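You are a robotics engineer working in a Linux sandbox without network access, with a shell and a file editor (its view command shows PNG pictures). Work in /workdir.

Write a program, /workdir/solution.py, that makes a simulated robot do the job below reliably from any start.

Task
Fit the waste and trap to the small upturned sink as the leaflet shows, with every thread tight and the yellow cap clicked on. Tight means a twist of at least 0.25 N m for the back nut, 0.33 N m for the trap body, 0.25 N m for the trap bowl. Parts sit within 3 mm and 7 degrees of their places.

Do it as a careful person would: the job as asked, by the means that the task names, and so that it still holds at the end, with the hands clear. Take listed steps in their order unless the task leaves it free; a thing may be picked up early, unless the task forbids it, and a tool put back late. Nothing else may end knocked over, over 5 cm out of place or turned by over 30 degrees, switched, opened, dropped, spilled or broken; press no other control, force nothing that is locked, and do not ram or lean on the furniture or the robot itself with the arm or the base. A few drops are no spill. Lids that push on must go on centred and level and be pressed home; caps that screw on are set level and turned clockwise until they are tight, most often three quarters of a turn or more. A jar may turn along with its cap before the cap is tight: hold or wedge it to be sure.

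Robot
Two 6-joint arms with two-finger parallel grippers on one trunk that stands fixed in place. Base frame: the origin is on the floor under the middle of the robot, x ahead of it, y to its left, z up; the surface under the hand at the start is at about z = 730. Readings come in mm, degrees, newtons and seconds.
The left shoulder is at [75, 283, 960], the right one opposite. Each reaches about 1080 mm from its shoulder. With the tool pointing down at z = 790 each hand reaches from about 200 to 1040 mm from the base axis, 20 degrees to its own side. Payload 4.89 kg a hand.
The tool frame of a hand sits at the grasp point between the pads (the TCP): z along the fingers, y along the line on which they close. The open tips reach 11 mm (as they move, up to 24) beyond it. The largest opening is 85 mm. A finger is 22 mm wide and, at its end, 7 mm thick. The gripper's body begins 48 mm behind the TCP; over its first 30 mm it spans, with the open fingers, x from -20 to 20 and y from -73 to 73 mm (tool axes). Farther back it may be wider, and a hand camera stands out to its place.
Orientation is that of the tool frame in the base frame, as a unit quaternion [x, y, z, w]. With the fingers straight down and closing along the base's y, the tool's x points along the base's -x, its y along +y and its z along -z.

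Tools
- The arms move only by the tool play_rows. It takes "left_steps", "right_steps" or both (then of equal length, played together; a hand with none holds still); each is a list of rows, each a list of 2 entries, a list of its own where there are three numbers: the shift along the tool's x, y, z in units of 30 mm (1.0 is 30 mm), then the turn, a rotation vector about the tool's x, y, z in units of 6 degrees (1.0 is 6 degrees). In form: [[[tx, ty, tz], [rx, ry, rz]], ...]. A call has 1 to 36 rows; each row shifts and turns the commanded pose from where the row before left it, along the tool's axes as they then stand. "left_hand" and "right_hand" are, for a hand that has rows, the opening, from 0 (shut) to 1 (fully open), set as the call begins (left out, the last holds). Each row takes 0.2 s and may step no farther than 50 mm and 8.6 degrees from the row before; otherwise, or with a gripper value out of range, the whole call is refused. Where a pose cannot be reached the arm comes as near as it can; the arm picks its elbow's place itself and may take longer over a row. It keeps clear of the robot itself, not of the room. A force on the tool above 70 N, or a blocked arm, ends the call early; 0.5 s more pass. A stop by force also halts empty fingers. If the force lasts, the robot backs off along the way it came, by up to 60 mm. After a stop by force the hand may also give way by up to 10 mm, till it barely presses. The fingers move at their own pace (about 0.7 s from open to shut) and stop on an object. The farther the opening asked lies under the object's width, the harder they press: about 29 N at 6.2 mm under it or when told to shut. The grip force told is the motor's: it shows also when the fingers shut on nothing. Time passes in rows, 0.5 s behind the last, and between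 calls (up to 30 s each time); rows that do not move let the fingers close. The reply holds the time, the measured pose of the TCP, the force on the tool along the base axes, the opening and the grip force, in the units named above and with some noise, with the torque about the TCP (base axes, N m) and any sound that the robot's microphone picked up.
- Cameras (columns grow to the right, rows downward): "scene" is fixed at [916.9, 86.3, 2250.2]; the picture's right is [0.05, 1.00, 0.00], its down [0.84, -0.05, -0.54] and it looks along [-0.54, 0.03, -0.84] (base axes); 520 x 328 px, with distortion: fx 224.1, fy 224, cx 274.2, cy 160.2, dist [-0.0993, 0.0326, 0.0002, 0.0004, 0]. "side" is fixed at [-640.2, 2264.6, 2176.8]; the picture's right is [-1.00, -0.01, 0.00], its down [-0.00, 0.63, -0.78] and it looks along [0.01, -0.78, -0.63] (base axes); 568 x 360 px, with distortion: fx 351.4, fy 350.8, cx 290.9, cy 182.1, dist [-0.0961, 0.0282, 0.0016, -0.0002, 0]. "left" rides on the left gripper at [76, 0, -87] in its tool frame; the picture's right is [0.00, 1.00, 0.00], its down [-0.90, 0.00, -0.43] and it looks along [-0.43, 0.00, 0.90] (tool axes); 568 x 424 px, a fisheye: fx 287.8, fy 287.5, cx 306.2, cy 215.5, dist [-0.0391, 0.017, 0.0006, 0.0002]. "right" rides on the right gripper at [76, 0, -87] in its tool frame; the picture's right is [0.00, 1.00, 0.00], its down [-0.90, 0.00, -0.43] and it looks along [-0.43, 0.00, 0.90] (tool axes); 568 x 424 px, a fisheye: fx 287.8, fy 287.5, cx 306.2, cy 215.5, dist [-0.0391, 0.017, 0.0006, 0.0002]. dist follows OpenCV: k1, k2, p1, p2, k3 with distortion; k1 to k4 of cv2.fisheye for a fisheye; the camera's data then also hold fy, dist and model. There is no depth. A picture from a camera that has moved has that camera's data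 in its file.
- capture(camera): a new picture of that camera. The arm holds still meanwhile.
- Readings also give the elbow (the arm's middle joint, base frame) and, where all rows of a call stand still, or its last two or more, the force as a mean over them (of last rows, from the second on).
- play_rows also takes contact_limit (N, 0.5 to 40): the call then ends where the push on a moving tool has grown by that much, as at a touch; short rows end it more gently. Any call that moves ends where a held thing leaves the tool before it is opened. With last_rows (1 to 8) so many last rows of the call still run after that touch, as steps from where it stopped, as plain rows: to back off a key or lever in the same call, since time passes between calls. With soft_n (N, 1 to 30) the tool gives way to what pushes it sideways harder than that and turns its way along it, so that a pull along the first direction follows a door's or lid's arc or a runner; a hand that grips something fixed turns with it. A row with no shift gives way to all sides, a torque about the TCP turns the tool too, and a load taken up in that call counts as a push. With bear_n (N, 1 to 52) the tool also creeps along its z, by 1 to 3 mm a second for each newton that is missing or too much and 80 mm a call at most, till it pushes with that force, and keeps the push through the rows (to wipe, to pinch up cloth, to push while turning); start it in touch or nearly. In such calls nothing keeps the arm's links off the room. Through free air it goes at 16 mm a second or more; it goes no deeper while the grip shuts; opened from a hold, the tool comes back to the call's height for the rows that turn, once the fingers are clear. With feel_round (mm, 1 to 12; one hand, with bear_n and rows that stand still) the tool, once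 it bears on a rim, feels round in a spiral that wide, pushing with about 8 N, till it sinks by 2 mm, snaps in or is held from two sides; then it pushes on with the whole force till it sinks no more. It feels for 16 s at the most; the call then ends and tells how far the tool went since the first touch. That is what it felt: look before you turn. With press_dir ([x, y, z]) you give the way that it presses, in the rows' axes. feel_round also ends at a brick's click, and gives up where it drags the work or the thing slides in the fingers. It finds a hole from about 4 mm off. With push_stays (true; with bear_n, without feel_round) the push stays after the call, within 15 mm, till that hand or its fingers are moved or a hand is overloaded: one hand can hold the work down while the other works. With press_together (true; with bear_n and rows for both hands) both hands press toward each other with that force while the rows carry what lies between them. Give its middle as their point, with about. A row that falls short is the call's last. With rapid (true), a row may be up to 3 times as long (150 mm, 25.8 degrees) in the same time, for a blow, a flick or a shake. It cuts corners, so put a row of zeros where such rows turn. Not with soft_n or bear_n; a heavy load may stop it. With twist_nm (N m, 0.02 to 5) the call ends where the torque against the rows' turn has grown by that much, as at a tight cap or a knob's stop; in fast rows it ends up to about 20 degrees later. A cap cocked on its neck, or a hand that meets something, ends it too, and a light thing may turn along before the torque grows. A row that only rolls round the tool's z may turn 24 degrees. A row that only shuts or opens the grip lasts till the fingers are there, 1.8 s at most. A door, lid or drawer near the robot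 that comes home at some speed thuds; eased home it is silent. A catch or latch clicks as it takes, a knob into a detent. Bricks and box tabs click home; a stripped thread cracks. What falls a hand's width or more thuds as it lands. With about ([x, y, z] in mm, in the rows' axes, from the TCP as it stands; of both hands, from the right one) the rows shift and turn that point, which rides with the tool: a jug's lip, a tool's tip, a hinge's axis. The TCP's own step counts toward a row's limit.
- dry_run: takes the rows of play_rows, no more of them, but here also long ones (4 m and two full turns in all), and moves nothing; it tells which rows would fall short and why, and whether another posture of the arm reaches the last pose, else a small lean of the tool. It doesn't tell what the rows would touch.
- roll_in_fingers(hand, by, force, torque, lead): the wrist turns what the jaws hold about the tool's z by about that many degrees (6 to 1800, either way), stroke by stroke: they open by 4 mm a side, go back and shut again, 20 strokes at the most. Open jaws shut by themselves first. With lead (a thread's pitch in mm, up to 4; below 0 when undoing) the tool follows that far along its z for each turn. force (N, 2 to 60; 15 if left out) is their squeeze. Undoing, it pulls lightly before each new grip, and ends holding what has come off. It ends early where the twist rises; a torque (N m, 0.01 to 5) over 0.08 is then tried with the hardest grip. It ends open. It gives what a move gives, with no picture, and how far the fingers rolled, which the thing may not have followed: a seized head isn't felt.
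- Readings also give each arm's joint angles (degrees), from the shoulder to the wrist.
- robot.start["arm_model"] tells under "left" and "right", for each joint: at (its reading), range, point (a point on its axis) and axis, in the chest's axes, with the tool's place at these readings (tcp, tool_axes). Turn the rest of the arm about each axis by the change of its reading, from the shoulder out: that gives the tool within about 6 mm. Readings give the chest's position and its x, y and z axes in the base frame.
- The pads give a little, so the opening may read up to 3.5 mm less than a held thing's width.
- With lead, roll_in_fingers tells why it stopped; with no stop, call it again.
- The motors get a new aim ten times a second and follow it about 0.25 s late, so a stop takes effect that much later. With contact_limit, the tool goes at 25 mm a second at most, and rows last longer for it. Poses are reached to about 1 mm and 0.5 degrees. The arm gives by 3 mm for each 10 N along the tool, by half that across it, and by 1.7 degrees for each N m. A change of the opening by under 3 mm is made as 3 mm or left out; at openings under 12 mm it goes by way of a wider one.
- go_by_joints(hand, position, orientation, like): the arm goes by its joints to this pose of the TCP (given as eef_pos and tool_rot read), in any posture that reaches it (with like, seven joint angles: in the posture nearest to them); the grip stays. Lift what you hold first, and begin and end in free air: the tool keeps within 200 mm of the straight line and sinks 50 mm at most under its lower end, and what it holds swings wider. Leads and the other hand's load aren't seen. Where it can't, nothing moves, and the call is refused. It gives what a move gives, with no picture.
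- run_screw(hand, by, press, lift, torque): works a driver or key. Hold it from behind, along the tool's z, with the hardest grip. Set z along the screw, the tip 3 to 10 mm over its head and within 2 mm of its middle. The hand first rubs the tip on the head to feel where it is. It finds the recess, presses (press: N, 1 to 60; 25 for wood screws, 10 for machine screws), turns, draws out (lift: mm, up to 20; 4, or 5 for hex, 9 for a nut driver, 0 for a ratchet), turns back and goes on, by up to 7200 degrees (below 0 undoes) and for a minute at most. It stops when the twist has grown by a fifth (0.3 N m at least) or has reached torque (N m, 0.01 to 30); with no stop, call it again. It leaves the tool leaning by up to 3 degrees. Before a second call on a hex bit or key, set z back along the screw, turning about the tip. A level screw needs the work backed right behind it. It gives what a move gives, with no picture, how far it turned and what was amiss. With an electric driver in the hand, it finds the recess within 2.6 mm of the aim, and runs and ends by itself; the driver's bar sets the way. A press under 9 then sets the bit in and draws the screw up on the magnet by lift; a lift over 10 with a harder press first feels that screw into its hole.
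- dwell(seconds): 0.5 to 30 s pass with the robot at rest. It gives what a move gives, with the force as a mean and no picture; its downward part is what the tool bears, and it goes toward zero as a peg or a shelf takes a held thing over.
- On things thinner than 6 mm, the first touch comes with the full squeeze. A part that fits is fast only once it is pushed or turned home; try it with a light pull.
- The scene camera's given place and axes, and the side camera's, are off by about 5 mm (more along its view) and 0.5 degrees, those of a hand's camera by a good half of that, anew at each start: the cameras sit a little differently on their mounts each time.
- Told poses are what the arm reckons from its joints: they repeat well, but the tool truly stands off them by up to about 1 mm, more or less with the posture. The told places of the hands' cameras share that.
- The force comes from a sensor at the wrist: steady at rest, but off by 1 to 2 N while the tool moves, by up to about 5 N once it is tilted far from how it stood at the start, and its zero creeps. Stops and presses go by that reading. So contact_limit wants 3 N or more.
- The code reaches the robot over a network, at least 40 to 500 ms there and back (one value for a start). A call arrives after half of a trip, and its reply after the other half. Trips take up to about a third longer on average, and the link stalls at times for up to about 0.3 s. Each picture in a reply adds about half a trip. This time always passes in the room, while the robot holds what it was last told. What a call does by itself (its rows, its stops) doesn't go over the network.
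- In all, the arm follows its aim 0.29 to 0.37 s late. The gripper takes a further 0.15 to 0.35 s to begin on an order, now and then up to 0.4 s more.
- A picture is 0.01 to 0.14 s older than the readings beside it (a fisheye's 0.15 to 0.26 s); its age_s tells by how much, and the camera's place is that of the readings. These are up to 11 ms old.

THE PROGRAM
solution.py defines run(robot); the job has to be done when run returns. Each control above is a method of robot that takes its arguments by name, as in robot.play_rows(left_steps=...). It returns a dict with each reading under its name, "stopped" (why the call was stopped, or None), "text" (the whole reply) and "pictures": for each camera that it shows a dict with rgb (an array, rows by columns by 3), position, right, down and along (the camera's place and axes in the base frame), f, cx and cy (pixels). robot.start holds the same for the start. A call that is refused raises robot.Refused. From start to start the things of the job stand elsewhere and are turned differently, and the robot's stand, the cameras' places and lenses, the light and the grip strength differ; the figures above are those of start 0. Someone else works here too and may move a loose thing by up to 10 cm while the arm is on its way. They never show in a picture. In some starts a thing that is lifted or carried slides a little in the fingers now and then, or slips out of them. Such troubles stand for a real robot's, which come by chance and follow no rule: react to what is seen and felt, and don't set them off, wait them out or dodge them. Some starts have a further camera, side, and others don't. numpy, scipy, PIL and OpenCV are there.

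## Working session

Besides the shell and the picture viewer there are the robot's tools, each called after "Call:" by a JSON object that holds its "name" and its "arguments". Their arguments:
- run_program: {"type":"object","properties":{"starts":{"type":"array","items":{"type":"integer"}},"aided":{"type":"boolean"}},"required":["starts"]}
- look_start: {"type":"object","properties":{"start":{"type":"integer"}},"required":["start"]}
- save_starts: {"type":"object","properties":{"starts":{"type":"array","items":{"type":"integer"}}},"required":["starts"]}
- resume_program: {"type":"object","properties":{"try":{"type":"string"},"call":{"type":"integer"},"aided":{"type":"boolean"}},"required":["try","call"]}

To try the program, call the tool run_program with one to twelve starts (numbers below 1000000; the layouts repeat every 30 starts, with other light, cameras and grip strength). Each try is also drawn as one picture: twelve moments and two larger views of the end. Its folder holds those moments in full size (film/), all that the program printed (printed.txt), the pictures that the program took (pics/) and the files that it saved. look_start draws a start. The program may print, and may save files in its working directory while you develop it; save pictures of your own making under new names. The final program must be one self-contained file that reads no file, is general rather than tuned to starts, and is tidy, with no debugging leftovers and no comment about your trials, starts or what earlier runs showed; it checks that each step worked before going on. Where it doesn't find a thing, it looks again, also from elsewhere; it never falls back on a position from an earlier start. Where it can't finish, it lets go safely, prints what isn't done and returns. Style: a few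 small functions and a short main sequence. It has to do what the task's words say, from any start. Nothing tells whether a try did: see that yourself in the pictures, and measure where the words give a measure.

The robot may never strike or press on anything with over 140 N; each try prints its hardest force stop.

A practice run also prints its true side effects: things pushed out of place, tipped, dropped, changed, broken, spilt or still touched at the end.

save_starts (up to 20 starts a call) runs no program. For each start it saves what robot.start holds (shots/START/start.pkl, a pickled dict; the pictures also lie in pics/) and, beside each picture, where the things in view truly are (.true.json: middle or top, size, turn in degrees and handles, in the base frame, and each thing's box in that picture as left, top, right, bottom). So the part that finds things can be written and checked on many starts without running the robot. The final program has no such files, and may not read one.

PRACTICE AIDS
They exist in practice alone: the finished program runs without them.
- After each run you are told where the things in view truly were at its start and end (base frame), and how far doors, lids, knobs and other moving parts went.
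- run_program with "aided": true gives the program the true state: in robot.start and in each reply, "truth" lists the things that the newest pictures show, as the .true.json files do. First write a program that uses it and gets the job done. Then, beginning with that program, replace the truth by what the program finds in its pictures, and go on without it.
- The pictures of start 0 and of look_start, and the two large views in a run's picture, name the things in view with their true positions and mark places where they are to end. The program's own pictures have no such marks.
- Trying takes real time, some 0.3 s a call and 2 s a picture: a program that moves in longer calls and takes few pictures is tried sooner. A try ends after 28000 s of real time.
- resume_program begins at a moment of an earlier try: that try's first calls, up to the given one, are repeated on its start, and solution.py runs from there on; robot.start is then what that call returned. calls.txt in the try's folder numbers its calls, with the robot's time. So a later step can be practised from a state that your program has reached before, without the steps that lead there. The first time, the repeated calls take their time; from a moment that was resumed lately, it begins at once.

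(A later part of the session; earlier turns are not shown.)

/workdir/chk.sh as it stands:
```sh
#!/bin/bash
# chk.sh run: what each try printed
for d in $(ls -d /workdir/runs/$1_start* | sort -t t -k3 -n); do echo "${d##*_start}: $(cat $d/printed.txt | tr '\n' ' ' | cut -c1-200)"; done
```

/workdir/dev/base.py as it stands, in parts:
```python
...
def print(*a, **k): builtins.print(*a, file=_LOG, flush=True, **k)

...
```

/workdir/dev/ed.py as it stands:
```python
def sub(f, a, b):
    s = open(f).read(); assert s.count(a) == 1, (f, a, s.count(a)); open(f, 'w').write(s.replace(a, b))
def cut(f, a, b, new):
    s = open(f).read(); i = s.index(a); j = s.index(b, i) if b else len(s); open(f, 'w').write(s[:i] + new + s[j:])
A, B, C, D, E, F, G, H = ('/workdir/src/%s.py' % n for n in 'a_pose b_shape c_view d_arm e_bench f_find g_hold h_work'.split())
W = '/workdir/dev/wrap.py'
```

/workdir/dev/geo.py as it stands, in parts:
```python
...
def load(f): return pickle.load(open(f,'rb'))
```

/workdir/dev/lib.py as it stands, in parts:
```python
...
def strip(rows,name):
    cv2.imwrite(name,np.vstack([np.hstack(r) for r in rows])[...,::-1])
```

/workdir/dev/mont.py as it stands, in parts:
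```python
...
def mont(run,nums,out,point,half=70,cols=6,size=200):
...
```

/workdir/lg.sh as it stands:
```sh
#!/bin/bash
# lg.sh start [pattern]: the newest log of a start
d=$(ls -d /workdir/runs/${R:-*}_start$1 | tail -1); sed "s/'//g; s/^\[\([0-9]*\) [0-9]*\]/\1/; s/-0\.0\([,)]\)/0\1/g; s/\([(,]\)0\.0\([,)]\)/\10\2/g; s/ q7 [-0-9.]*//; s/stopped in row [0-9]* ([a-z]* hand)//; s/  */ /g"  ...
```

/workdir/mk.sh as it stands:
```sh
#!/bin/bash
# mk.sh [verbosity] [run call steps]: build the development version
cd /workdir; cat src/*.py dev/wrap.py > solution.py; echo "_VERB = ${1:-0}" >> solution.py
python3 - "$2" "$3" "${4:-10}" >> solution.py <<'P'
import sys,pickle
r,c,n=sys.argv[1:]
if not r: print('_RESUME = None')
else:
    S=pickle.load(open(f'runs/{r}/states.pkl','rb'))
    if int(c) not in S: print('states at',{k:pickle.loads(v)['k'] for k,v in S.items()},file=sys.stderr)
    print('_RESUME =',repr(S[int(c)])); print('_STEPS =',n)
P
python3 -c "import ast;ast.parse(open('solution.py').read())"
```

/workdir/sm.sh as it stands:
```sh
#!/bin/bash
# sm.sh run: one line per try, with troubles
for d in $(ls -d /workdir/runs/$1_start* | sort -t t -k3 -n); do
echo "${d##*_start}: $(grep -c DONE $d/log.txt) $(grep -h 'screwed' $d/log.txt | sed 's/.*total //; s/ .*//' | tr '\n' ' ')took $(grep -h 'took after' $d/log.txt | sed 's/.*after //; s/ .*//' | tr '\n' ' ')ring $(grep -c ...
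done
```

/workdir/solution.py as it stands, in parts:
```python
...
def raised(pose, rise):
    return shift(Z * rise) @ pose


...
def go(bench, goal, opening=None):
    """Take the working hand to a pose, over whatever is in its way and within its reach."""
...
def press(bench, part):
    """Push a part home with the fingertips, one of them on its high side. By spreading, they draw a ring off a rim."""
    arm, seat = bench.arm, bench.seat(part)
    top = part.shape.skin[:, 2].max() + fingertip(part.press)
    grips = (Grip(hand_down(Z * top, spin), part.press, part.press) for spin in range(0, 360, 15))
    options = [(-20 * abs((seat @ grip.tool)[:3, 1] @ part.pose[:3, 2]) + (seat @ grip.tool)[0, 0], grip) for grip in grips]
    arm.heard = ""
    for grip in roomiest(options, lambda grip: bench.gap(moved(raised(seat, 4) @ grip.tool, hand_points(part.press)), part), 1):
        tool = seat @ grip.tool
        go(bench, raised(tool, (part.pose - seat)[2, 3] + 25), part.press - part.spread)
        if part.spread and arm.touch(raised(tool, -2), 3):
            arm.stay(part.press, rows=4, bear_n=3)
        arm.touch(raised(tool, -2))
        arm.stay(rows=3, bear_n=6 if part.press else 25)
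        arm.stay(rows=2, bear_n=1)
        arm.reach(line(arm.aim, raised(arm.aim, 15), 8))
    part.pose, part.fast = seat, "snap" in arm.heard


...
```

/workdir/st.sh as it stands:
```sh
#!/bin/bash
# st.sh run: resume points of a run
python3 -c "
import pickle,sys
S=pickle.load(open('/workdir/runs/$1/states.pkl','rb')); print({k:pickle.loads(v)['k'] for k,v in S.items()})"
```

Call:
{"name": "run_program", "arguments": {"starts": [175,176,177,178,179,180,181,182,183,184,185,186]}}

```text
start 175: the program ran to its end; ended at 1463 s after 692 calls; force stops 0; side effects: none; picture: runs/095_start175/film.png
truly, at the start (base frame, mm): rubber washer middle [370.0, 220.0, 751.0], turned -90.0 degrees; overflow collar middle [481.0, 220.0, 751.0], turned 0.0 degrees; rubber washer middle [370.0, 305.0, 751.0], turned -90.0 degrees; tail seal middle [587.0, 250.0, 745.0], turned 178.0 degrees; dip tube middle [433.0, -144.0, 775.0], turned 21.0 degrees; trap seal middle [570.0, -150.0, 751.0], turned -90.0 degrees; back nut middle [482.0, 362.0, 745.0], turned 25.0 degrees; trap body middle [352.0, -214.0, 767.0], turned -123.0 degrees; trap bowl middle [507.0, -320.0, 754.0], turned -125.0 degrees; blanking cap middle [600.0, -279.0, 749.0], turned -118.0 degrees; small upturned sink middle [470.0, 35.0, 811.0], turned -90.0 degrees; waste leaflet middle [790.0, -12.0, 863.0], turned -100.0 degrees; wooden parts board middle [470.0, 35.0, 742.0], turned -90.0 degrees
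truly, at the end (base frame, mm): rubber washer middle [471.0, 36.0, 820.0], turned -92.0 degrees; overflow collar middle [470.0, 20.0, 834.0], turned -92.0 degrees; rubber washer middle [470.0, 36.0, 847.0], turned 156.0 degrees; tail seal middle [471.0, 37.0, 880.0], turned -167.0 degrees; dip tube middle [471.0, 36.0, 925.0], turned 20.0 degrees; trap seal middle [471.0, 37.0, 924.0], turned 117.0 degrees; back nut middle [471.0, 37.0, 857.0], turned 58.0 degrees; trap body middle [470.0, 40.0, 903.0], turned -88.0 degrees; trap bowl middle [471.0, 37.0, 951.0], turned 63.0 degrees; blanking cap middle [469.0, 95.0, 930.0], turned -132.0 degrees

start 176: the program ran to its end; ended at 1456 s after 703 calls; force stops 0; side effects: none; picture: runs/095_start176/film.png
truly, at the start (base frame, mm): rubber washer middle [470.0, 220.0, 751.0], turned -90.0 degrees; overflow collar middle [581.0, 220.0, 751.0], turned 0.0 degrees; rubber washer middle [470.0, 305.0, 751.0], turned -90.0 degrees; tail seal middle [675.0, 265.0, 745.0], turned -90.0 degrees; dip tube middle [753.0, 14.0, 753.0], turned 96.0 degrees; trap seal middle [670.0, -150.0, 751.0], turned -90.0 degrees; back nut middle [659.0, 349.0, 747.0], turned 154.0 degrees; trap body middle [487.0, -215.0, 767.0], turned -139.0 degrees; trap bowl middle [686.0, -314.0, 759.0], turned -33.0 degrees; blanking cap middle [573.0, -148.0, 749.0], turned 164.0 degrees; small upturned sink middle [570.0, 35.0, 811.0], turned -90.0 degrees; wooden parts board middle [570.0, 35.0, 742.0], turned -90.0 degrees; waste leaflet middle [881.0, 48.0, 863.0], turned -94.0 degrees
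truly, at the end (base frame, mm): rubber washer middle [577.0, 37.0, 820.0], turned -140.0 degrees; overflow collar middle [575.0, 22.0, 834.0], turned -92.0 degrees; rubber washer middle [576.0, 37.0, 847.0], turned -156.0 degrees; tail seal middle [576.0, 37.0, 880.0], turned -95.0 degrees; dip tube middle [576.0, 38.0, 925.0], turned 109.0 degrees; trap seal middle [576.0, 37.0, 924.0], turned 109.0 degrees; back nut middle [576.0, 37.0, 857.0], turned -81.0 degrees; trap body middle [576.0, 41.0, 903.0], turned -95.0 degrees; trap bowl middle [576.0, 37.0, 951.0], turned 61.0 degrees; blanking cap middle [581.0, 95.0, 930.0], turned -142.0 degrees

start 177: the program ran to its end; ended at 1550 s after 680 calls; force stops 0; side effects: none; picture: runs/095_start177/film.png
truly, at the start (base frame, mm): rubber washer middle [420.0, 220.0, 751.0], turned -90.0 degrees; overflow collar middle [586.0, 239.0, 751.0], turned -90.0 degrees; rubber washer middle [420.0, 305.0, 751.0], turned -90.0 degrees; tail seal middle [647.0, 211.0, 745.0], turned 88.0 degrees; dip tube middle [646.0, -284.0, 775.0], turned -95.0 degrees; trap seal middle [620.0, -150.0, 751.0], turned -90.0 degrees; back nut middle [564.0, 364.0, 745.0], turned -102.0 degrees; trap body middle [431.0, -269.0, 767.0], turned -39.0 degrees; trap bowl middle [503.0, -148.0, 764.0], turned -55.0 degrees; blanking cap middle [525.0, -299.0, 741.0], turned -155.0 degrees; small upturned sink middle [520.0, 35.0, 811.0], turned -90.0 degrees; waste leaflet middle [811.0, 89.0, 863.0], turned -96.0 degrees; wooden parts board middle [520.0, 35.0, 742.0], turned -90.0 degrees
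truly, at the end (base frame, mm): rubber washer middle [518.0, 38.0, 820.0], turned -46.0 degrees; overflow collar middle [517.0, 23.0, 834.0], turned -90.0 degrees; rubber washer middle [516.0, 38.0, 847.0], turned 12.0 degrees; tail seal middle [517.0, 38.0, 880.0], turned 86.0 degrees; dip tube middle [517.0, 39.0, 925.0], turned -96.0 degrees; trap seal middle [517.0, 39.0, 924.0], turned -19.0 degrees; back nut middle [517.0, 38.0, 857.0], turned -63.0 degrees; trap body middle [517.0, 42.0, 903.0], turned -91.0 degrees; trap bowl middle [517.0, 38.0, 951.0], turned 131.0 degrees; blanking cap middle [518.0, 96.0, 930.0], turned -91.0 degrees

start 178: the program ran to its end; ended at 1408 s after 631 calls; force stops 0; side effects: none; picture: runs/095_start178/film.png
truly, at the start (base frame, mm): rubber washer middle [370.0, 220.0, 751.0], turned -90.0 degrees; overflow collar middle [492.0, 235.0, 751.0], turned 17.0 degrees; rubber washer middle [370.0, 305.0, 751.0], turned -90.0 degrees; tail seal middle [614.0, 206.0, 745.0], turned 27.0 degrees; dip tube middle [444.0, -337.0, 744.0], turned 176.0 degrees; trap seal middle [570.0, -150.0, 751.0], turned -90.0 degrees; back nut middle [515.0, 392.0, 737.0], turned 33.0 degrees; trap body middle [337.0, -276.0, 766.0], turned 120.0 degrees; trap bowl middle [440.0, -152.0, 764.0], turned 162.0 degrees; blanking cap middle [436.0, -245.0, 749.0], turned 31.0 degrees; small upturned sink middle [470.0, 35.0, 811.0], turned -90.0 degrees; wooden parts board middle [470.0, 35.0, 742.0], turned -90.0 degrees; waste leaflet middle [803.0, 59.0, 863.0], turned -100.0 degrees; palm brush middle [680.0, 775.0, 774.0], turned 90.0 degrees
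truly, at the end (base frame, mm): rubber washer middle [467.0, 31.0, 820.0], turned -92.0 degrees; overflow collar middle [467.0, 15.0, 834.0], turned -90.0 degrees; rubber washer middle [467.0, 31.0, 847.0], turned -109.0 degrees; tail seal middle [466.0, 30.0, 880.0], turned 27.0 degrees; dip tube middle [467.0, 31.0, 925.0], turned 155.0 degrees; trap seal middle [465.0, 31.0, 924.0], turned 130.0 degrees; back nut middle [466.0, 31.0, 857.0], turned -125.0 degrees; trap body middle [466.0, 34.0, 903.0], turned -93.0 degrees; trap bowl middle [466.0, 31.0, 951.0], turned -13.0 degrees; blanking cap middle [469.0, 89.0, 930.0], turned 89.0 degrees

start 179: the program ran to its end; ended at 1615 s after 711 calls; force stops 1, the hardest at 70 N; side effects: none; picture: runs/095_start179/film.png
truly, at the start (base frame, mm): rubber washer middle [470.0, 220.0, 751.0], turned -90.0 degrees; overflow collar middle [604.0, 256.0, 751.0], turned 71.0 degrees; rubber washer middle [470.0, 305.0, 751.0], turned -90.0 degrees; tail seal middle [675.0, 265.0, 745.0], turned -90.0 degrees; dip tube middle [533.0, -327.0, 744.0], turned 3.0 degrees; trap seal middle [670.0, -150.0, 751.0], turned -90.0 degrees; back nut middle [552.0, 404.0, 737.0], turned 101.0 degrees; trap body middle [453.0, -194.0, 767.0], turned 87.0 degrees; trap bowl middle [731.0, -246.0, 762.0], turned -28.0 degrees; blanking cap middle [549.0, -279.0, 749.0], turned -101.0 degrees; small upturned sink middle [570.0, 35.0, 811.0], turned -90.0 degrees; wooden parts board middle [570.0, 35.0, 742.0], turned -90.0 degrees
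truly, at the end (base frame, mm): rubber washer middle [572.0, 36.0, 847.0], turned -34.0 degrees; overflow collar middle [571.0, 20.0, 834.0], turned -91.0 degrees; rubber washer middle [572.0, 36.0, 820.0], turned -76.0 degrees; tail seal middle [572.0, 36.0, 880.0], turned -91.0 degrees; dip tube middle [572.0, 36.0, 925.0], turned 17.0 degrees; trap seal middle [571.0, 36.0, 924.0], turned 75.0 degrees; back nut middle [571.0, 36.0, 857.0], turned 167.0 degrees; trap body middle [572.0, 40.0, 903.0], turned -92.0 degrees; trap bowl middle [571.0, 36.0, 951.0], turned 164.0 degrees; blanking cap middle [573.0, 94.0, 930.0], turned 1.0 degrees

start 180: the program ran to its end; ended at 1435 s after 675 calls; force stops 0; side effects: none; picture: runs/095_start180/film.png
truly, at the start (base frame, mm): rubber washer middle [470.0, 120.0, 751.0], turned -90.0 degrees; overflow collar middle [598.0, 134.0, 751.0], turned 71.0 degrees; rubber washer middle [470.0, 205.0, 751.0], turned -90.0 degrees; tail seal middle [692.0, 121.0, 745.0], turned -24.0 degrees; dip tube middle [421.0, -277.0, 775.0], turned -121.0 degrees; trap seal middle [670.0, -250.0, 751.0], turned -90.0 degrees; back nut middle [655.0, 278.0, 742.0], turned 21.0 degrees; trap body middle [450.0, -366.0, 766.0], turned -36.0 degrees; trap bowl middle [589.0, -268.0, 764.0], turned 178.0 degrees; blanking cap middle [627.0, -357.0, 749.0], turned 175.0 degrees; small upturned sink middle [570.0, -65.0, 811.0], turned -90.0 degrees
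truly, at the end (base frame, mm): rubber washer middle [567.0, -60.0, 847.0], turned -153.0 degrees; overflow collar middle [568.0, -76.0, 834.0], turned -90.0 degrees; rubber washer middle [567.0, -60.0, 820.0], turned -92.0 degrees; tail seal middle [567.0, -60.0, 880.0], turned -27.0 degrees; dip tube middle [568.0, -59.0, 925.0], turned -122.0 degrees; trap seal middle [567.0, -60.0, 924.0], turned 107.0 degrees; back nut middle [567.0, -60.0, 857.0], turned -123.0 degrees; trap body middle [567.0, -56.0, 903.0], turned -91.0 degrees; trap bowl middle [567.0, -60.0, 951.0], turned -8.0 degrees; blanking cap middle [568.0, -2.0, 930.0], turned -126.0 degrees

start 181: the program ran to its end; ended at 1670 s after 667 calls; force stops 0; side effects: none; picture: runs/095_start181/film.png
truly, at the start (base frame, mm): rubber washer middle [520.0, 220.0, 751.0], turned -90.0 degrees; overflow collar middle [631.0, 220.0, 751.0], turned 0.0 degrees; rubber washer middle [520.0, 305.0, 751.0], turned -90.0 degrees; tail seal middle [765.0, 231.0, 745.0], turned 100.0 degrees; dip tube middle [753.0, -237.0, 775.0], turned -111.0 degrees; trap seal middle [720.0, -150.0, 751.0], turned -90.0 degrees; back nut middle [563.0, 396.0, 737.0], turned 13.0 degrees; trap body middle [475.0, -263.0, 766.0], turned -90.0 degrees; trap bowl middle [644.0, -234.0, 764.0], turned 175.0 degrees; blanking cap middle [570.0, -283.0, 749.0], turned 148.0 degrees; small upturned sink middle [620.0, 35.0, 811.0], turned -90.0 degrees; wooden parts board middle [620.0, 35.0, 742.0], turned -90.0 degrees
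truly, at the end (base frame, mm): rubber washer middle [622.0, 35.0, 847.0], turned 5.0 degrees; overflow collar middle [622.0, 20.0, 834.0], turned -93.0 degrees; rubber washer middle [622.0, 36.0, 820.0], turned -95.0 degrees; tail seal middle [622.0, 36.0, 880.0], turned 92.0 degrees; dip tube middle [623.0, 35.0, 925.0], turned -112.0 degrees; trap seal middle [623.0, 35.0, 924.0], turned -66.0 degrees; back nut middle [622.0, 36.0, 857.0], turned -173.0 degrees; trap body middle [623.0, 39.0, 903.0], turned -93.0 degrees; trap bowl middle [622.0, 36.0, 951.0], turned 4.0 degrees; blanking cap middle [625.0, 94.0, 930.0], turned -154.0 degrees

start 182: the program ran to its end; ended at 1400 s after 686 calls; force stops 0; side effects: none; picture: runs/095_start182/film.png
truly, at the start (base frame, mm): rubber washer middle [370.0, 120.0, 751.0], turned -90.0 degrees; overflow collar middle [481.0, 120.0, 751.0], turned 0.0 degrees; rubber washer middle [370.0, 205.0, 751.0], turned -90.0 degrees; tail seal middle [571.0, 120.0, 745.0], turned -2.0 degrees; dip tube middle [353.0, -436.0, 744.0], turned -180.0 degrees; trap seal middle [570.0, -250.0, 751.0], turned -90.0 degrees; back nut middle [489.0, 283.0, 742.0], turned -28.0 degrees; trap body middle [370.0, -289.0, 773.0], turned -90.0 degrees; trap bowl middle [475.0, -250.0, 764.0], turned -90.0 degrees; blanking cap middle [511.0, -402.0, 739.0], turned -90.0 degrees; small upturned sink middle [470.0, -65.0, 811.0], turned -90.0 degrees; wooden parts board middle [470.0, -65.0, 742.0], turned -90.0 degrees; waste leaflet middle [798.0, -100.0, 863.0], turned -73.0 degrees
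truly, at the end (base frame, mm): rubber washer middle [471.0, -65.0, 820.0], turned -153.0 degrees; overflow collar middle [471.0, -81.0, 834.0], turned -90.0 degrees; rubber washer middle [470.0, -65.0, 847.0], turned -169.0 degrees; tail seal middle [470.0, -65.0, 880.0], turned -2.0 degrees; dip tube middle [471.0, -65.0, 925.0], turned -113.0 degrees; trap seal middle [471.0, -65.0, 924.0], turned -73.0 degrees; back nut middle [470.0, -65.0, 857.0], turned -10.0 degrees; trap body middle [470.0, -61.0, 903.0], turned -90.0 degrees; trap bowl middle [470.0, -65.0, 951.0], turned 79.0 degrees; blanking cap middle [470.0, -7.0, 930.0], turned 120.0 degrees

start 183: the program ran to its end; ended at 1614 s after 712 calls; force stops 0; side effects: none; picture: runs/095_start183/film.png
truly, at the start (base frame, mm): rubber washer middle [470.0, 120.0, 751.0], turned -90.0 degrees; overflow collar middle [591.0, 138.0, 751.0], turned -88.0 degrees; rubber washer middle [470.0, 205.0, 751.0], turned -90.0 degrees; tail seal middle [661.0, 114.0, 745.0], turned 43.0 degrees; dip tube middle [752.0, -140.0, 754.0], turned -20.0 degrees; trap seal middle [670.0, -250.0, 751.0], turned -90.0 degrees; back nut middle [633.0, 251.0, 747.0], turned 26.0 degrees; trap body middle [457.0, -271.0, 767.0], turned -180.0 degrees; trap bowl middle [571.0, -371.0, 764.0], turned 11.0 degrees; blanking cap middle [637.0, -384.0, 749.0], turned -8.0 degrees; small upturned sink middle [570.0, -65.0, 811.0], turned -90.0 degrees; wooden parts board middle [570.0, -65.0, 742.0], turned -90.0 degrees; waste leaflet middle [876.0, -148.0, 863.0], turned -94.0 degrees
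truly, at the end (base frame, mm): rubber washer middle [573.0, -57.0, 847.0], turned -128.0 degrees; overflow collar middle [572.0, -74.0, 834.0], turned -94.0 degrees; rubber washer middle [572.0, -58.0, 820.0], turned -66.0 degrees; tail seal middle [573.0, -59.0, 880.0], turned 41.0 degrees; dip tube middle [572.0, -59.0, 925.0], turned 20.0 degrees; trap seal middle [572.0, -58.0, 924.0], turned 137.0 degrees; back nut middle [573.0, -58.0, 857.0], turned 145.0 degrees; trap body middle [573.0, -55.0, 903.0], turned -93.0 degrees; trap bowl middle [573.0, -58.0, 951.0], turned -178.0 degrees; blanking cap middle [576.0, 0.0, 930.0], turned 50.0 degrees

start 184: the program ran to its end; ended at 1512 s after 655 calls; force stops 0; side effects: none; picture: runs/095_start184/film.png
truly, at the start (base frame, mm): rubber washer middle [320.0, 220.0, 751.0], turned -90.0 degrees; overflow collar middle [431.0, 220.0, 751.0], turned 0.0 degrees; rubber washer middle [320.0, 305.0, 751.0], turned -90.0 degrees; tail seal middle [528.0, 232.0, 745.0], turned 86.0 degrees; dip tube middle [541.0, -279.0, 775.0], turned -2.0 degrees; trap seal middle [520.0, -150.0, 751.0], turned -90.0 degrees; back nut middle [454.0, 341.0, 747.0], turned 73.0 degrees; trap body middle [400.0, -286.0, 766.0], turned 102.0 degrees; trap bowl middle [262.0, -186.0, 762.0], turned -13.0 degrees; blanking cap middle [467.0, -320.0, 739.0], turned -170.0 degrees; waste leaflet middle [747.0, 27.0, 863.0], turned -106.0 degrees; small upturned sink middle [420.0, 35.0, 811.0], turned -90.0 degrees; wooden parts board middle [420.0, 35.0, 742.0], turned -90.0 degrees
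truly, at the end (base frame, mm): rubber washer middle [420.0, 42.0, 820.0], turned -79.0 degrees; overflow collar middle [419.0, 25.0, 834.0], turned -93.0 degrees; rubber washer middle [420.0, 41.0, 847.0], turned -22.0 degrees; tail seal middle [420.0, 41.0, 880.0], turned 86.0 degrees; dip tube middle [420.0, 42.0, 925.0], turned -4.0 degrees; trap seal middle [419.0, 42.0, 924.0], turned 113.0 degrees; back nut middle [420.0, 42.0, 857.0], turned -171.0 degrees; trap body middle [420.0, 45.0, 903.0], turned -93.0 degrees; trap bowl middle [420.0, 42.0, 951.0], turned 180.0 degrees; blanking cap middle [422.0, 99.0, 930.0], turned -96.0 degrees

start 185: the program ran to its end; ended at 1699 s after 685 calls; force stops 0; side effects: none; picture: runs/095_start185/film.png
truly, at the start (base frame, mm): rubber washer middle [420.0, 170.0, 751.0], turned -90.0 degrees; overflow collar middle [531.0, 170.0, 751.0], turned 0.0 degrees; rubber washer middle [420.0, 255.0, 751.0], turned -90.0 degrees; tail seal middle [652.0, 171.0, 745.0], turned -56.0 degrees; dip tube middle [667.0, -293.0, 775.0], turned 40.0 degrees; trap seal middle [620.0, -200.0, 751.0], turned -90.0 degrees; back nut middle [533.0, 312.0, 745.0], turned -14.0 degrees; trap body middle [437.0, -367.0, 760.0], turned 4.0 degrees; trap bowl middle [626.0, -369.0, 754.0], turned 129.0 degrees; blanking cap middle [534.0, -259.0, 749.0], turned 96.0 degrees; small upturned sink middle [520.0, -15.0, 811.0], turned -90.0 degrees; wooden parts board middle [520.0, -15.0, 742.0], turned -90.0 degrees; waste leaflet middle [815.0, 27.0, 863.0], turned -88.0 degrees
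truly, at the end (base frame, mm): rubber washer middle [520.0, -12.0, 847.0], turned 42.0 degrees; overflow collar middle [520.0, -28.0, 834.0], turned -90.0 degrees; rubber washer middle [520.0, -11.0, 820.0], turned -78.0 degrees; tail seal middle [520.0, -12.0, 880.0], turned -61.0 degrees; dip tube middle [520.0, -11.0, 925.0], turned 40.0 degrees; trap seal middle [519.0, -11.0, 924.0], turned -20.0 degrees; back nut middle [520.0, -11.0, 857.0], turned 110.0 degrees; trap body middle [520.0, -8.0, 903.0], turned -91.0 degrees; trap bowl middle [520.0, -11.0, 951.0], turned -43.0 degrees; blanking cap middle [521.0, 47.0, 930.0], turned 151.0 degrees

start 186: the program ran to its end; ended at 1455 s after 659 calls; force stops 0; side effects: none; picture: runs/095_start186/film.png
truly, at the start (base frame, mm): rubber washer middle [470.0, 220.0, 751.0], turned -90.0 degrees; overflow collar middle [581.0, 220.0, 751.0], turned 0.0 degrees; rubber washer middle [470.0, 305.0, 751.0], turned -90.0 degrees; tail seal middle [702.0, 259.0, 745.0], turned 7.0 degrees; dip tube middle [594.0, -280.0, 775.0], turned 3.0 degrees; trap seal middle [670.0, -150.0, 751.0], turned -90.0 degrees; back nut middle [662.0, 350.0, 747.0], turned 166.0 degrees; trap body middle [460.0, -188.0, 767.0], turned -157.0 degrees; trap bowl middle [556.0, -170.0, 764.0], turned 0.0 degrees; blanking cap middle [643.0, -308.0, 739.0], turned -36.0 degrees; small upturned sink middle [570.0, 35.0, 811.0], turned -90.0 degrees; wooden parts board middle [570.0, 35.0, 742.0], turned -90.0 degrees
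truly, at the end (base frame, mm): rubber washer middle [566.0, 37.0, 847.0], turned 21.0 degrees; overflow collar middle [564.0, 20.0, 834.0], turned -95.0 degrees; rubber washer middle [567.0, 36.0, 820.0], turned -170.0 degrees; tail seal middle [566.0, 35.0, 880.0], turned 4.0 degrees; dip tube middle [566.0, 35.0, 925.0], turned 2.0 degrees; trap seal middle [567.0, 35.0, 924.0], turned -46.0 degrees; back nut middle [566.0, 36.0, 857.0], turned -80.0 degrees; trap body middle [566.0, 39.0, 903.0], turned -92.0 degrees; trap bowl middle [566.0, 36.0, 951.0], turned -174.0 degrees; blanking cap middle [568.0, 94.0, 930.0], turned -63.0 degrees
```

```bash
cd /workdir; ./chk.sh 095 | tr '\n' ' '; echo; ls runs/095_start179 | head; grep -v 'play_rows$\|capture$\|dry_run$' runs/095_start179/calls.txt | head -5 | cut -c1-200
for d in runs/083_start*; do echo -n "$(grep -h 'examine trap body.*mis' $d/log.txt | tail -1 | sed 's/.* ty\([-0-9]*\) .*/\1/')/$(awk '/DONE trap body/{exit} /sinkyaw/{l=$0} END{print l}' $d/log.txt | sed 's/.*sinkyaw \([-0-9]*\).*/\1/')/$(grep sinkyaw $d/log.txt | tail -1 | sed 's/.*sinkyaw \([-0-9]*\).*/\1/') "; done
```

```text
175:  176:  177:  178:  179:  180:  181:  182:  183:  184:  185:  186:  
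calls.txt
film
film.png
pics
printed.txt
solution.py
-90/-93/-93 -88/-91/-91 -89/-90/-91 -87/-90/-90 -89/-90/-92 /-90/-90 -89/-90/-90 /-89/-89 -87/-90/-90 -87/-91/-91 /-90/-90 -90/-92/-92 
```

```bash
cd /workdir; ls runs/095_start179/pics | head -4; python3 - <<'E'
import re
L=[l.split() for l in open('runs/095_start179/calls.txt') if l.strip() and l.split()[0].isdigit()]
s=''.join({'play_rows':'.','capture':'C','dry_run':'d'}.get(l[3],'?') for l in L)
t=re.sub(r'(\.C){3}','E',s)
print(re.sub(r'\.{3,}',lambda m:str(len(m[0])),t))
E
./mk.sh 1
```

```text
000_left.json
000_left.png
000_right.json
000_right.png
..C.EEEE.C.EEEEEE.C.Edd.C5C8E3EEdd.C5C9EEdd.C5C8EEdd.C5C16E58EEdd.C9E.Edd.C5C4Edd.C5C26E63EEdd.C5C4Edd.C5C4Edd.C5C5EEdd.C6Edd.C9E3E7EEEdd.C5C4Edd.C5C15E48EEdd.C5C6E.
```

Call:
{"name": "run_program", "arguments": {"starts": [179]}}

```text
start 179: the program ran to its end; ended at 1574 s after 740 calls; force stops 0; side effects: none; picture: runs/096_start179/film.png
truly, at the start (base frame, mm): rubber washer middle [470.0, 220.0, 751.0], turned -90.0 degrees; overflow collar middle [604.0, 256.0, 751.0], turned 71.0 degrees; rubber washer middle [470.0, 305.0, 751.0], turned -90.0 degrees; tail seal middle [675.0, 265.0, 745.0], turned -90.0 degrees; dip tube middle [533.0, -327.0, 744.0], turned 3.0 degrees; trap seal middle [670.0, -150.0, 751.0], turned -90.0 degrees; back nut middle [552.0, 404.0, 737.0], turned 101.0 degrees; trap body middle [453.0, -194.0, 767.0], turned 87.0 degrees; trap bowl middle [731.0, -246.0, 762.0], turned -28.0 degrees; blanking cap middle [549.0, -279.0, 749.0], turned -101.0 degrees; small upturned sink middle [570.0, 35.0, 811.0], turned -90.0 degrees; wooden parts board middle [570.0, 35.0, 742.0], turned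 -90.0 degrees
truly, at the end (base frame, mm): rubber washer middle [570.0, 32.0, 847.0], turned -51.0 degrees; overflow collar middle [569.0, 17.0, 834.0], turned -93.0 degrees; rubber washer middle [570.0, 33.0, 820.0], turned -48.0 degrees; tail seal middle [571.0, 33.0, 880.0], turned -94.0 degrees; dip tube middle [570.0, 33.0, 925.0], turned 16.0 degrees; trap seal middle [569.0, 33.0, 924.0], turned 69.0 degrees; back nut middle [570.0, 33.0, 857.0], turned 175.0 degrees; trap body middle [570.0, 36.0, 903.0], turned -92.0 degrees; trap bowl middle [570.0, 33.0, 951.0], turned 165.0 degrees; blanking cap middle [572.0, 91.0, 930.0], turned -11.0 degrees
```

```bash
cd /workdir; cp final_095.py solution.py; ./sm.sh 096; R=096 ./lg.sh 179 '.' 130 | sed 's/np.int64//; s/np.float64//' | grep -B7 -A2 TROUBLE | head -24
```

```text
179: 11 1100 1096 1088 took 6 6 6 ring 6 
```

```bash
cd /workdir; awk '$1>=84 && $1<=112 {printf "%s:%s%s ", $1, $2, substr($4,1,1)}' runs/095_start179/calls.txt; echo; ls runs/095_start179/pics | grep png | sed -n '36,52p' | tr '\n' ' '; cat dev/mont.py | head -20
```

```text
84:245.8p 85:249.7p 86:249.9c 87:251.4p 88:253.1p 89:254.4p 90:255.6p 91:256.9p 92:259.3p 93:260.8p 94:262.2p 95:266.6p 96:266.9c 97:271.4p 98:271.6c 99:276.2p 100:276.4c 101:283.6p 102:284.9p 103:286.4p 104:291.3p 105:291.5c 106:296.1p 107:296.3c 108:300.8p 109:301.1c 110:306.3p 111:306.5c 112:311.1p 
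085_right.png 087_right.png 091_left.png 093_left.png 096_left.png 100_left.png 107_left.png 119_left.png 121_left.png 123_left.png 129_left.png 131_left.png 134_left.png 136_left.png 138_left.png 140_left.png 145_left.png import sys,glob,cv2,numpy as np,json
def mont(run,nums,out,point,half=70,cols=6,size=200):
    ims=[]
    for n in nums:
        f=glob.glob(f'/workdir/runs/{run}/pics/{n:03d}_*.png')[0]; im=cv2.imread(f); c=json.load(open(f[:-3]+'json'))
        d=np.array(point)-c['position']; p=np.array([d@c['right'],d@c['down'],d@c['along']]); r=np.hypot(p[0],p[1]); th=np.arctan2(r,p[2])
        u,v=c['cx']+c['f']*th*p[0]/r,c['cy']+c['f']*th*p[1]/r; h=int(half*c['f']/np.linalg.norm(d))
        x=cv2.resize(cv2.getRectSubPix(im,(2*h,2*h),(float(u),float(v))),(size,size),interpolation=cv2.INTER_CUBIC)
        x=np.clip(x*1.4,0,255).astype(np.uint8)
        for vec,col in (((0,-60,0),(0,255,0)),):
            d2=d+vec; p=np.array([d2@c['right'],d2@c['down'],d2@c['along']]); r=np.hypot(p[0],p[1]); th=np.arctan2(r,p[2])
            cv2.circle(x,(int(size/2+(c['cx']+c['f']*th*p[0]/r-u)*size/2/h),int(size/2+(c['cy']+c['f']*th*p[1]/r-v)*size/2/h)),3,col,-1)
        cv2.putText(x,str(n),(3,14),0,0.5,(0,255,255),1); ims.append(x)
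    while len(ims)%cols: ims.append(ims[0]*0)
    cv2.imwrite(out,np.vstack([np.hstack(ims[i:i+cols]) for i in range(0,len(ims),cols)]))
```

```bash
cd /workdir/dev; python3 - <<'E'
from mont import *
import os
fs=sorted(glob.glob('/workdir/runs/095_start179/pics/*.png'))
nums=[int(os.path.basename(f)[:3]) for f in fs]
sel=[n for n in nums if 105<=n<=134]
print(sel)
mont('095_start179',sel[:8],'/tmp/a.png',(570,35,860),half=75,cols=4,size=220)
E
```

```text
[107, 119, 121, 123, 129, 131, 134]
```

View /tmp/a.png

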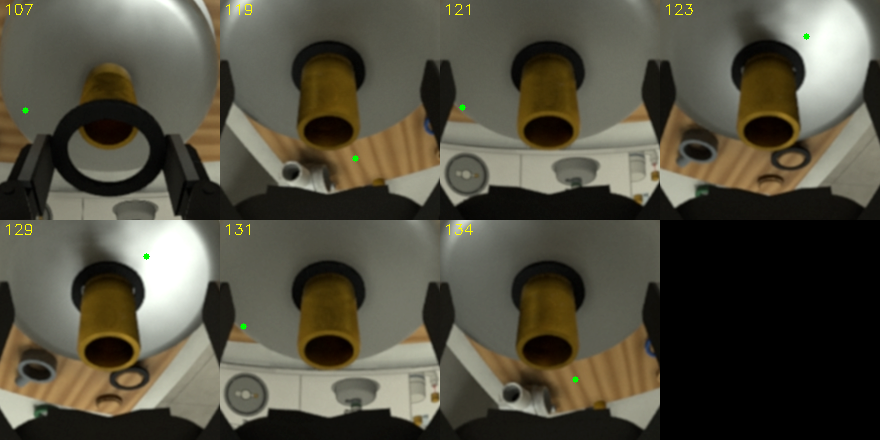

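```bash
cd /workdir/dev; python3 - <<'E'
from ed import *
sub(H,"go(bench, raised(tool, (part.pose - seat)[2, 3] + 25), part.press - part.spread)","go(bench, raised(tool, max((part.pose - seat)[2, 3], -part.seat) + 25), part.press - part.spread)")
sub(H,'''part.pose, part.fast = seat, "snap" in arm.heard''','''part.pose, part.fast = seat, part.fast or "snap" in arm.heard''')
E
cd ..; ./st.sh 096_start179 | cut -c1-60; c=$(python3 -c "
import pickle
S=pickle.load(open('/workdir/runs/096_start179/states.pkl','rb')); print(sorted(S)[1])"); echo $c; ./mk.sh 1 096_start179 $c 3; cat >> solution.py <<'E'
_ns = next_step
def next_step(bench, part, done):
    step = _ns(bench, part, done)
    return press if step is None and press not in done else step
E
```

```text
{69: 0, 94: 0, 100: 1, 125: 1, 131: 2, 155: 2, 161: 3, 192: 
94
```

```bash
cd /workdir && ls runs | tail -5 && wc -c solution.py && wc -l src/*.py
```

```text
095_start183
095_start184
095_start185
095_start186
096_start179
98253 solution.py
   92 src/a_pose.py
  174 src/b_shape.py
  280 src/c_view.py
  138 src/d_arm.py
  174 src/e_bench.py
  171 src/f_find.py
  165 src/g_hold.py
  350 src/h_work.py
 1544 total
```

Call:
{"name": "resume_program", "arguments": {"try": "runs/096_start179", "call": 94, "aided": true}}

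```text
start 179: the program ran to its end; ended at 555 s after 132 calls; force stops 0; side effects: none; picture: runs/097_start179/film.png
truly, at the start (base frame, mm): rubber washer middle [470.0, 220.0, 751.0], turned -90.0 degrees; overflow collar middle [604.0, 256.0, 751.0], turned 71.0 degrees; rubber washer middle [470.0, 305.0, 751.0], turned -90.0 degrees; tail seal middle [675.0, 265.0, 745.0], turned -90.0 degrees; dip tube middle [533.0, -327.0, 744.0], turned 3.0 degrees; trap seal middle [670.0, -150.0, 751.0], turned -90.0 degrees; back nut middle [552.0, 404.0, 737.0], turned 101.0 degrees; trap body middle [453.0, -194.0, 767.0], turned 87.0 degrees; trap bowl middle [731.0, -246.0, 762.0], turned -28.0 degrees; blanking cap middle [549.0, -279.0, 749.0], turned -101.0 degrees; small upturned sink middle [570.0, 35.0, 811.0], turned -90.0 degrees; wooden parts board middle [570.0, 35.0, 742.0], turned -90.0 degrees
truly, at the end (base frame, mm): rubber washer middle [569.0, 36.0, 847.0], turned 15.0 degrees; overflow collar middle [571.0, 20.0, 834.0], turned -87.0 degrees; rubber washer middle [570.0, 36.0, 820.0], turned -45.0 degrees; tail seal middle [675.0, 265.0, 745.0], turned -90.0 degrees; dip tube middle [533.0, -327.0, 744.0], turned 3.0 degrees; trap seal middle [670.0, -150.0, 751.0], turned -90.0 degrees; back nut middle [552.0, 404.0, 737.0], turned 101.0 degrees; trap body middle [453.0, -194.0, 767.0], turned 87.0 degrees; trap bowl middle [731.0, -246.0, 762.0], turned -28.0 degrees; blanking cap middle [549.0, -279.0, 749.0], turned -101.0 degrees
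The back nut is tight, but not quite in its place.
The tail seal is tight, but not quite in its place.
The trap body is tight, but not quite in its place.
The dip tube is tight, but not quite in its place.
The trap seal is tight, but not quite in its place.
The dip tube is tight, but not quite in its place.
The trap bowl is tight, but not quite in its place.
The yellow cap is tight, but not quite in its place.
```

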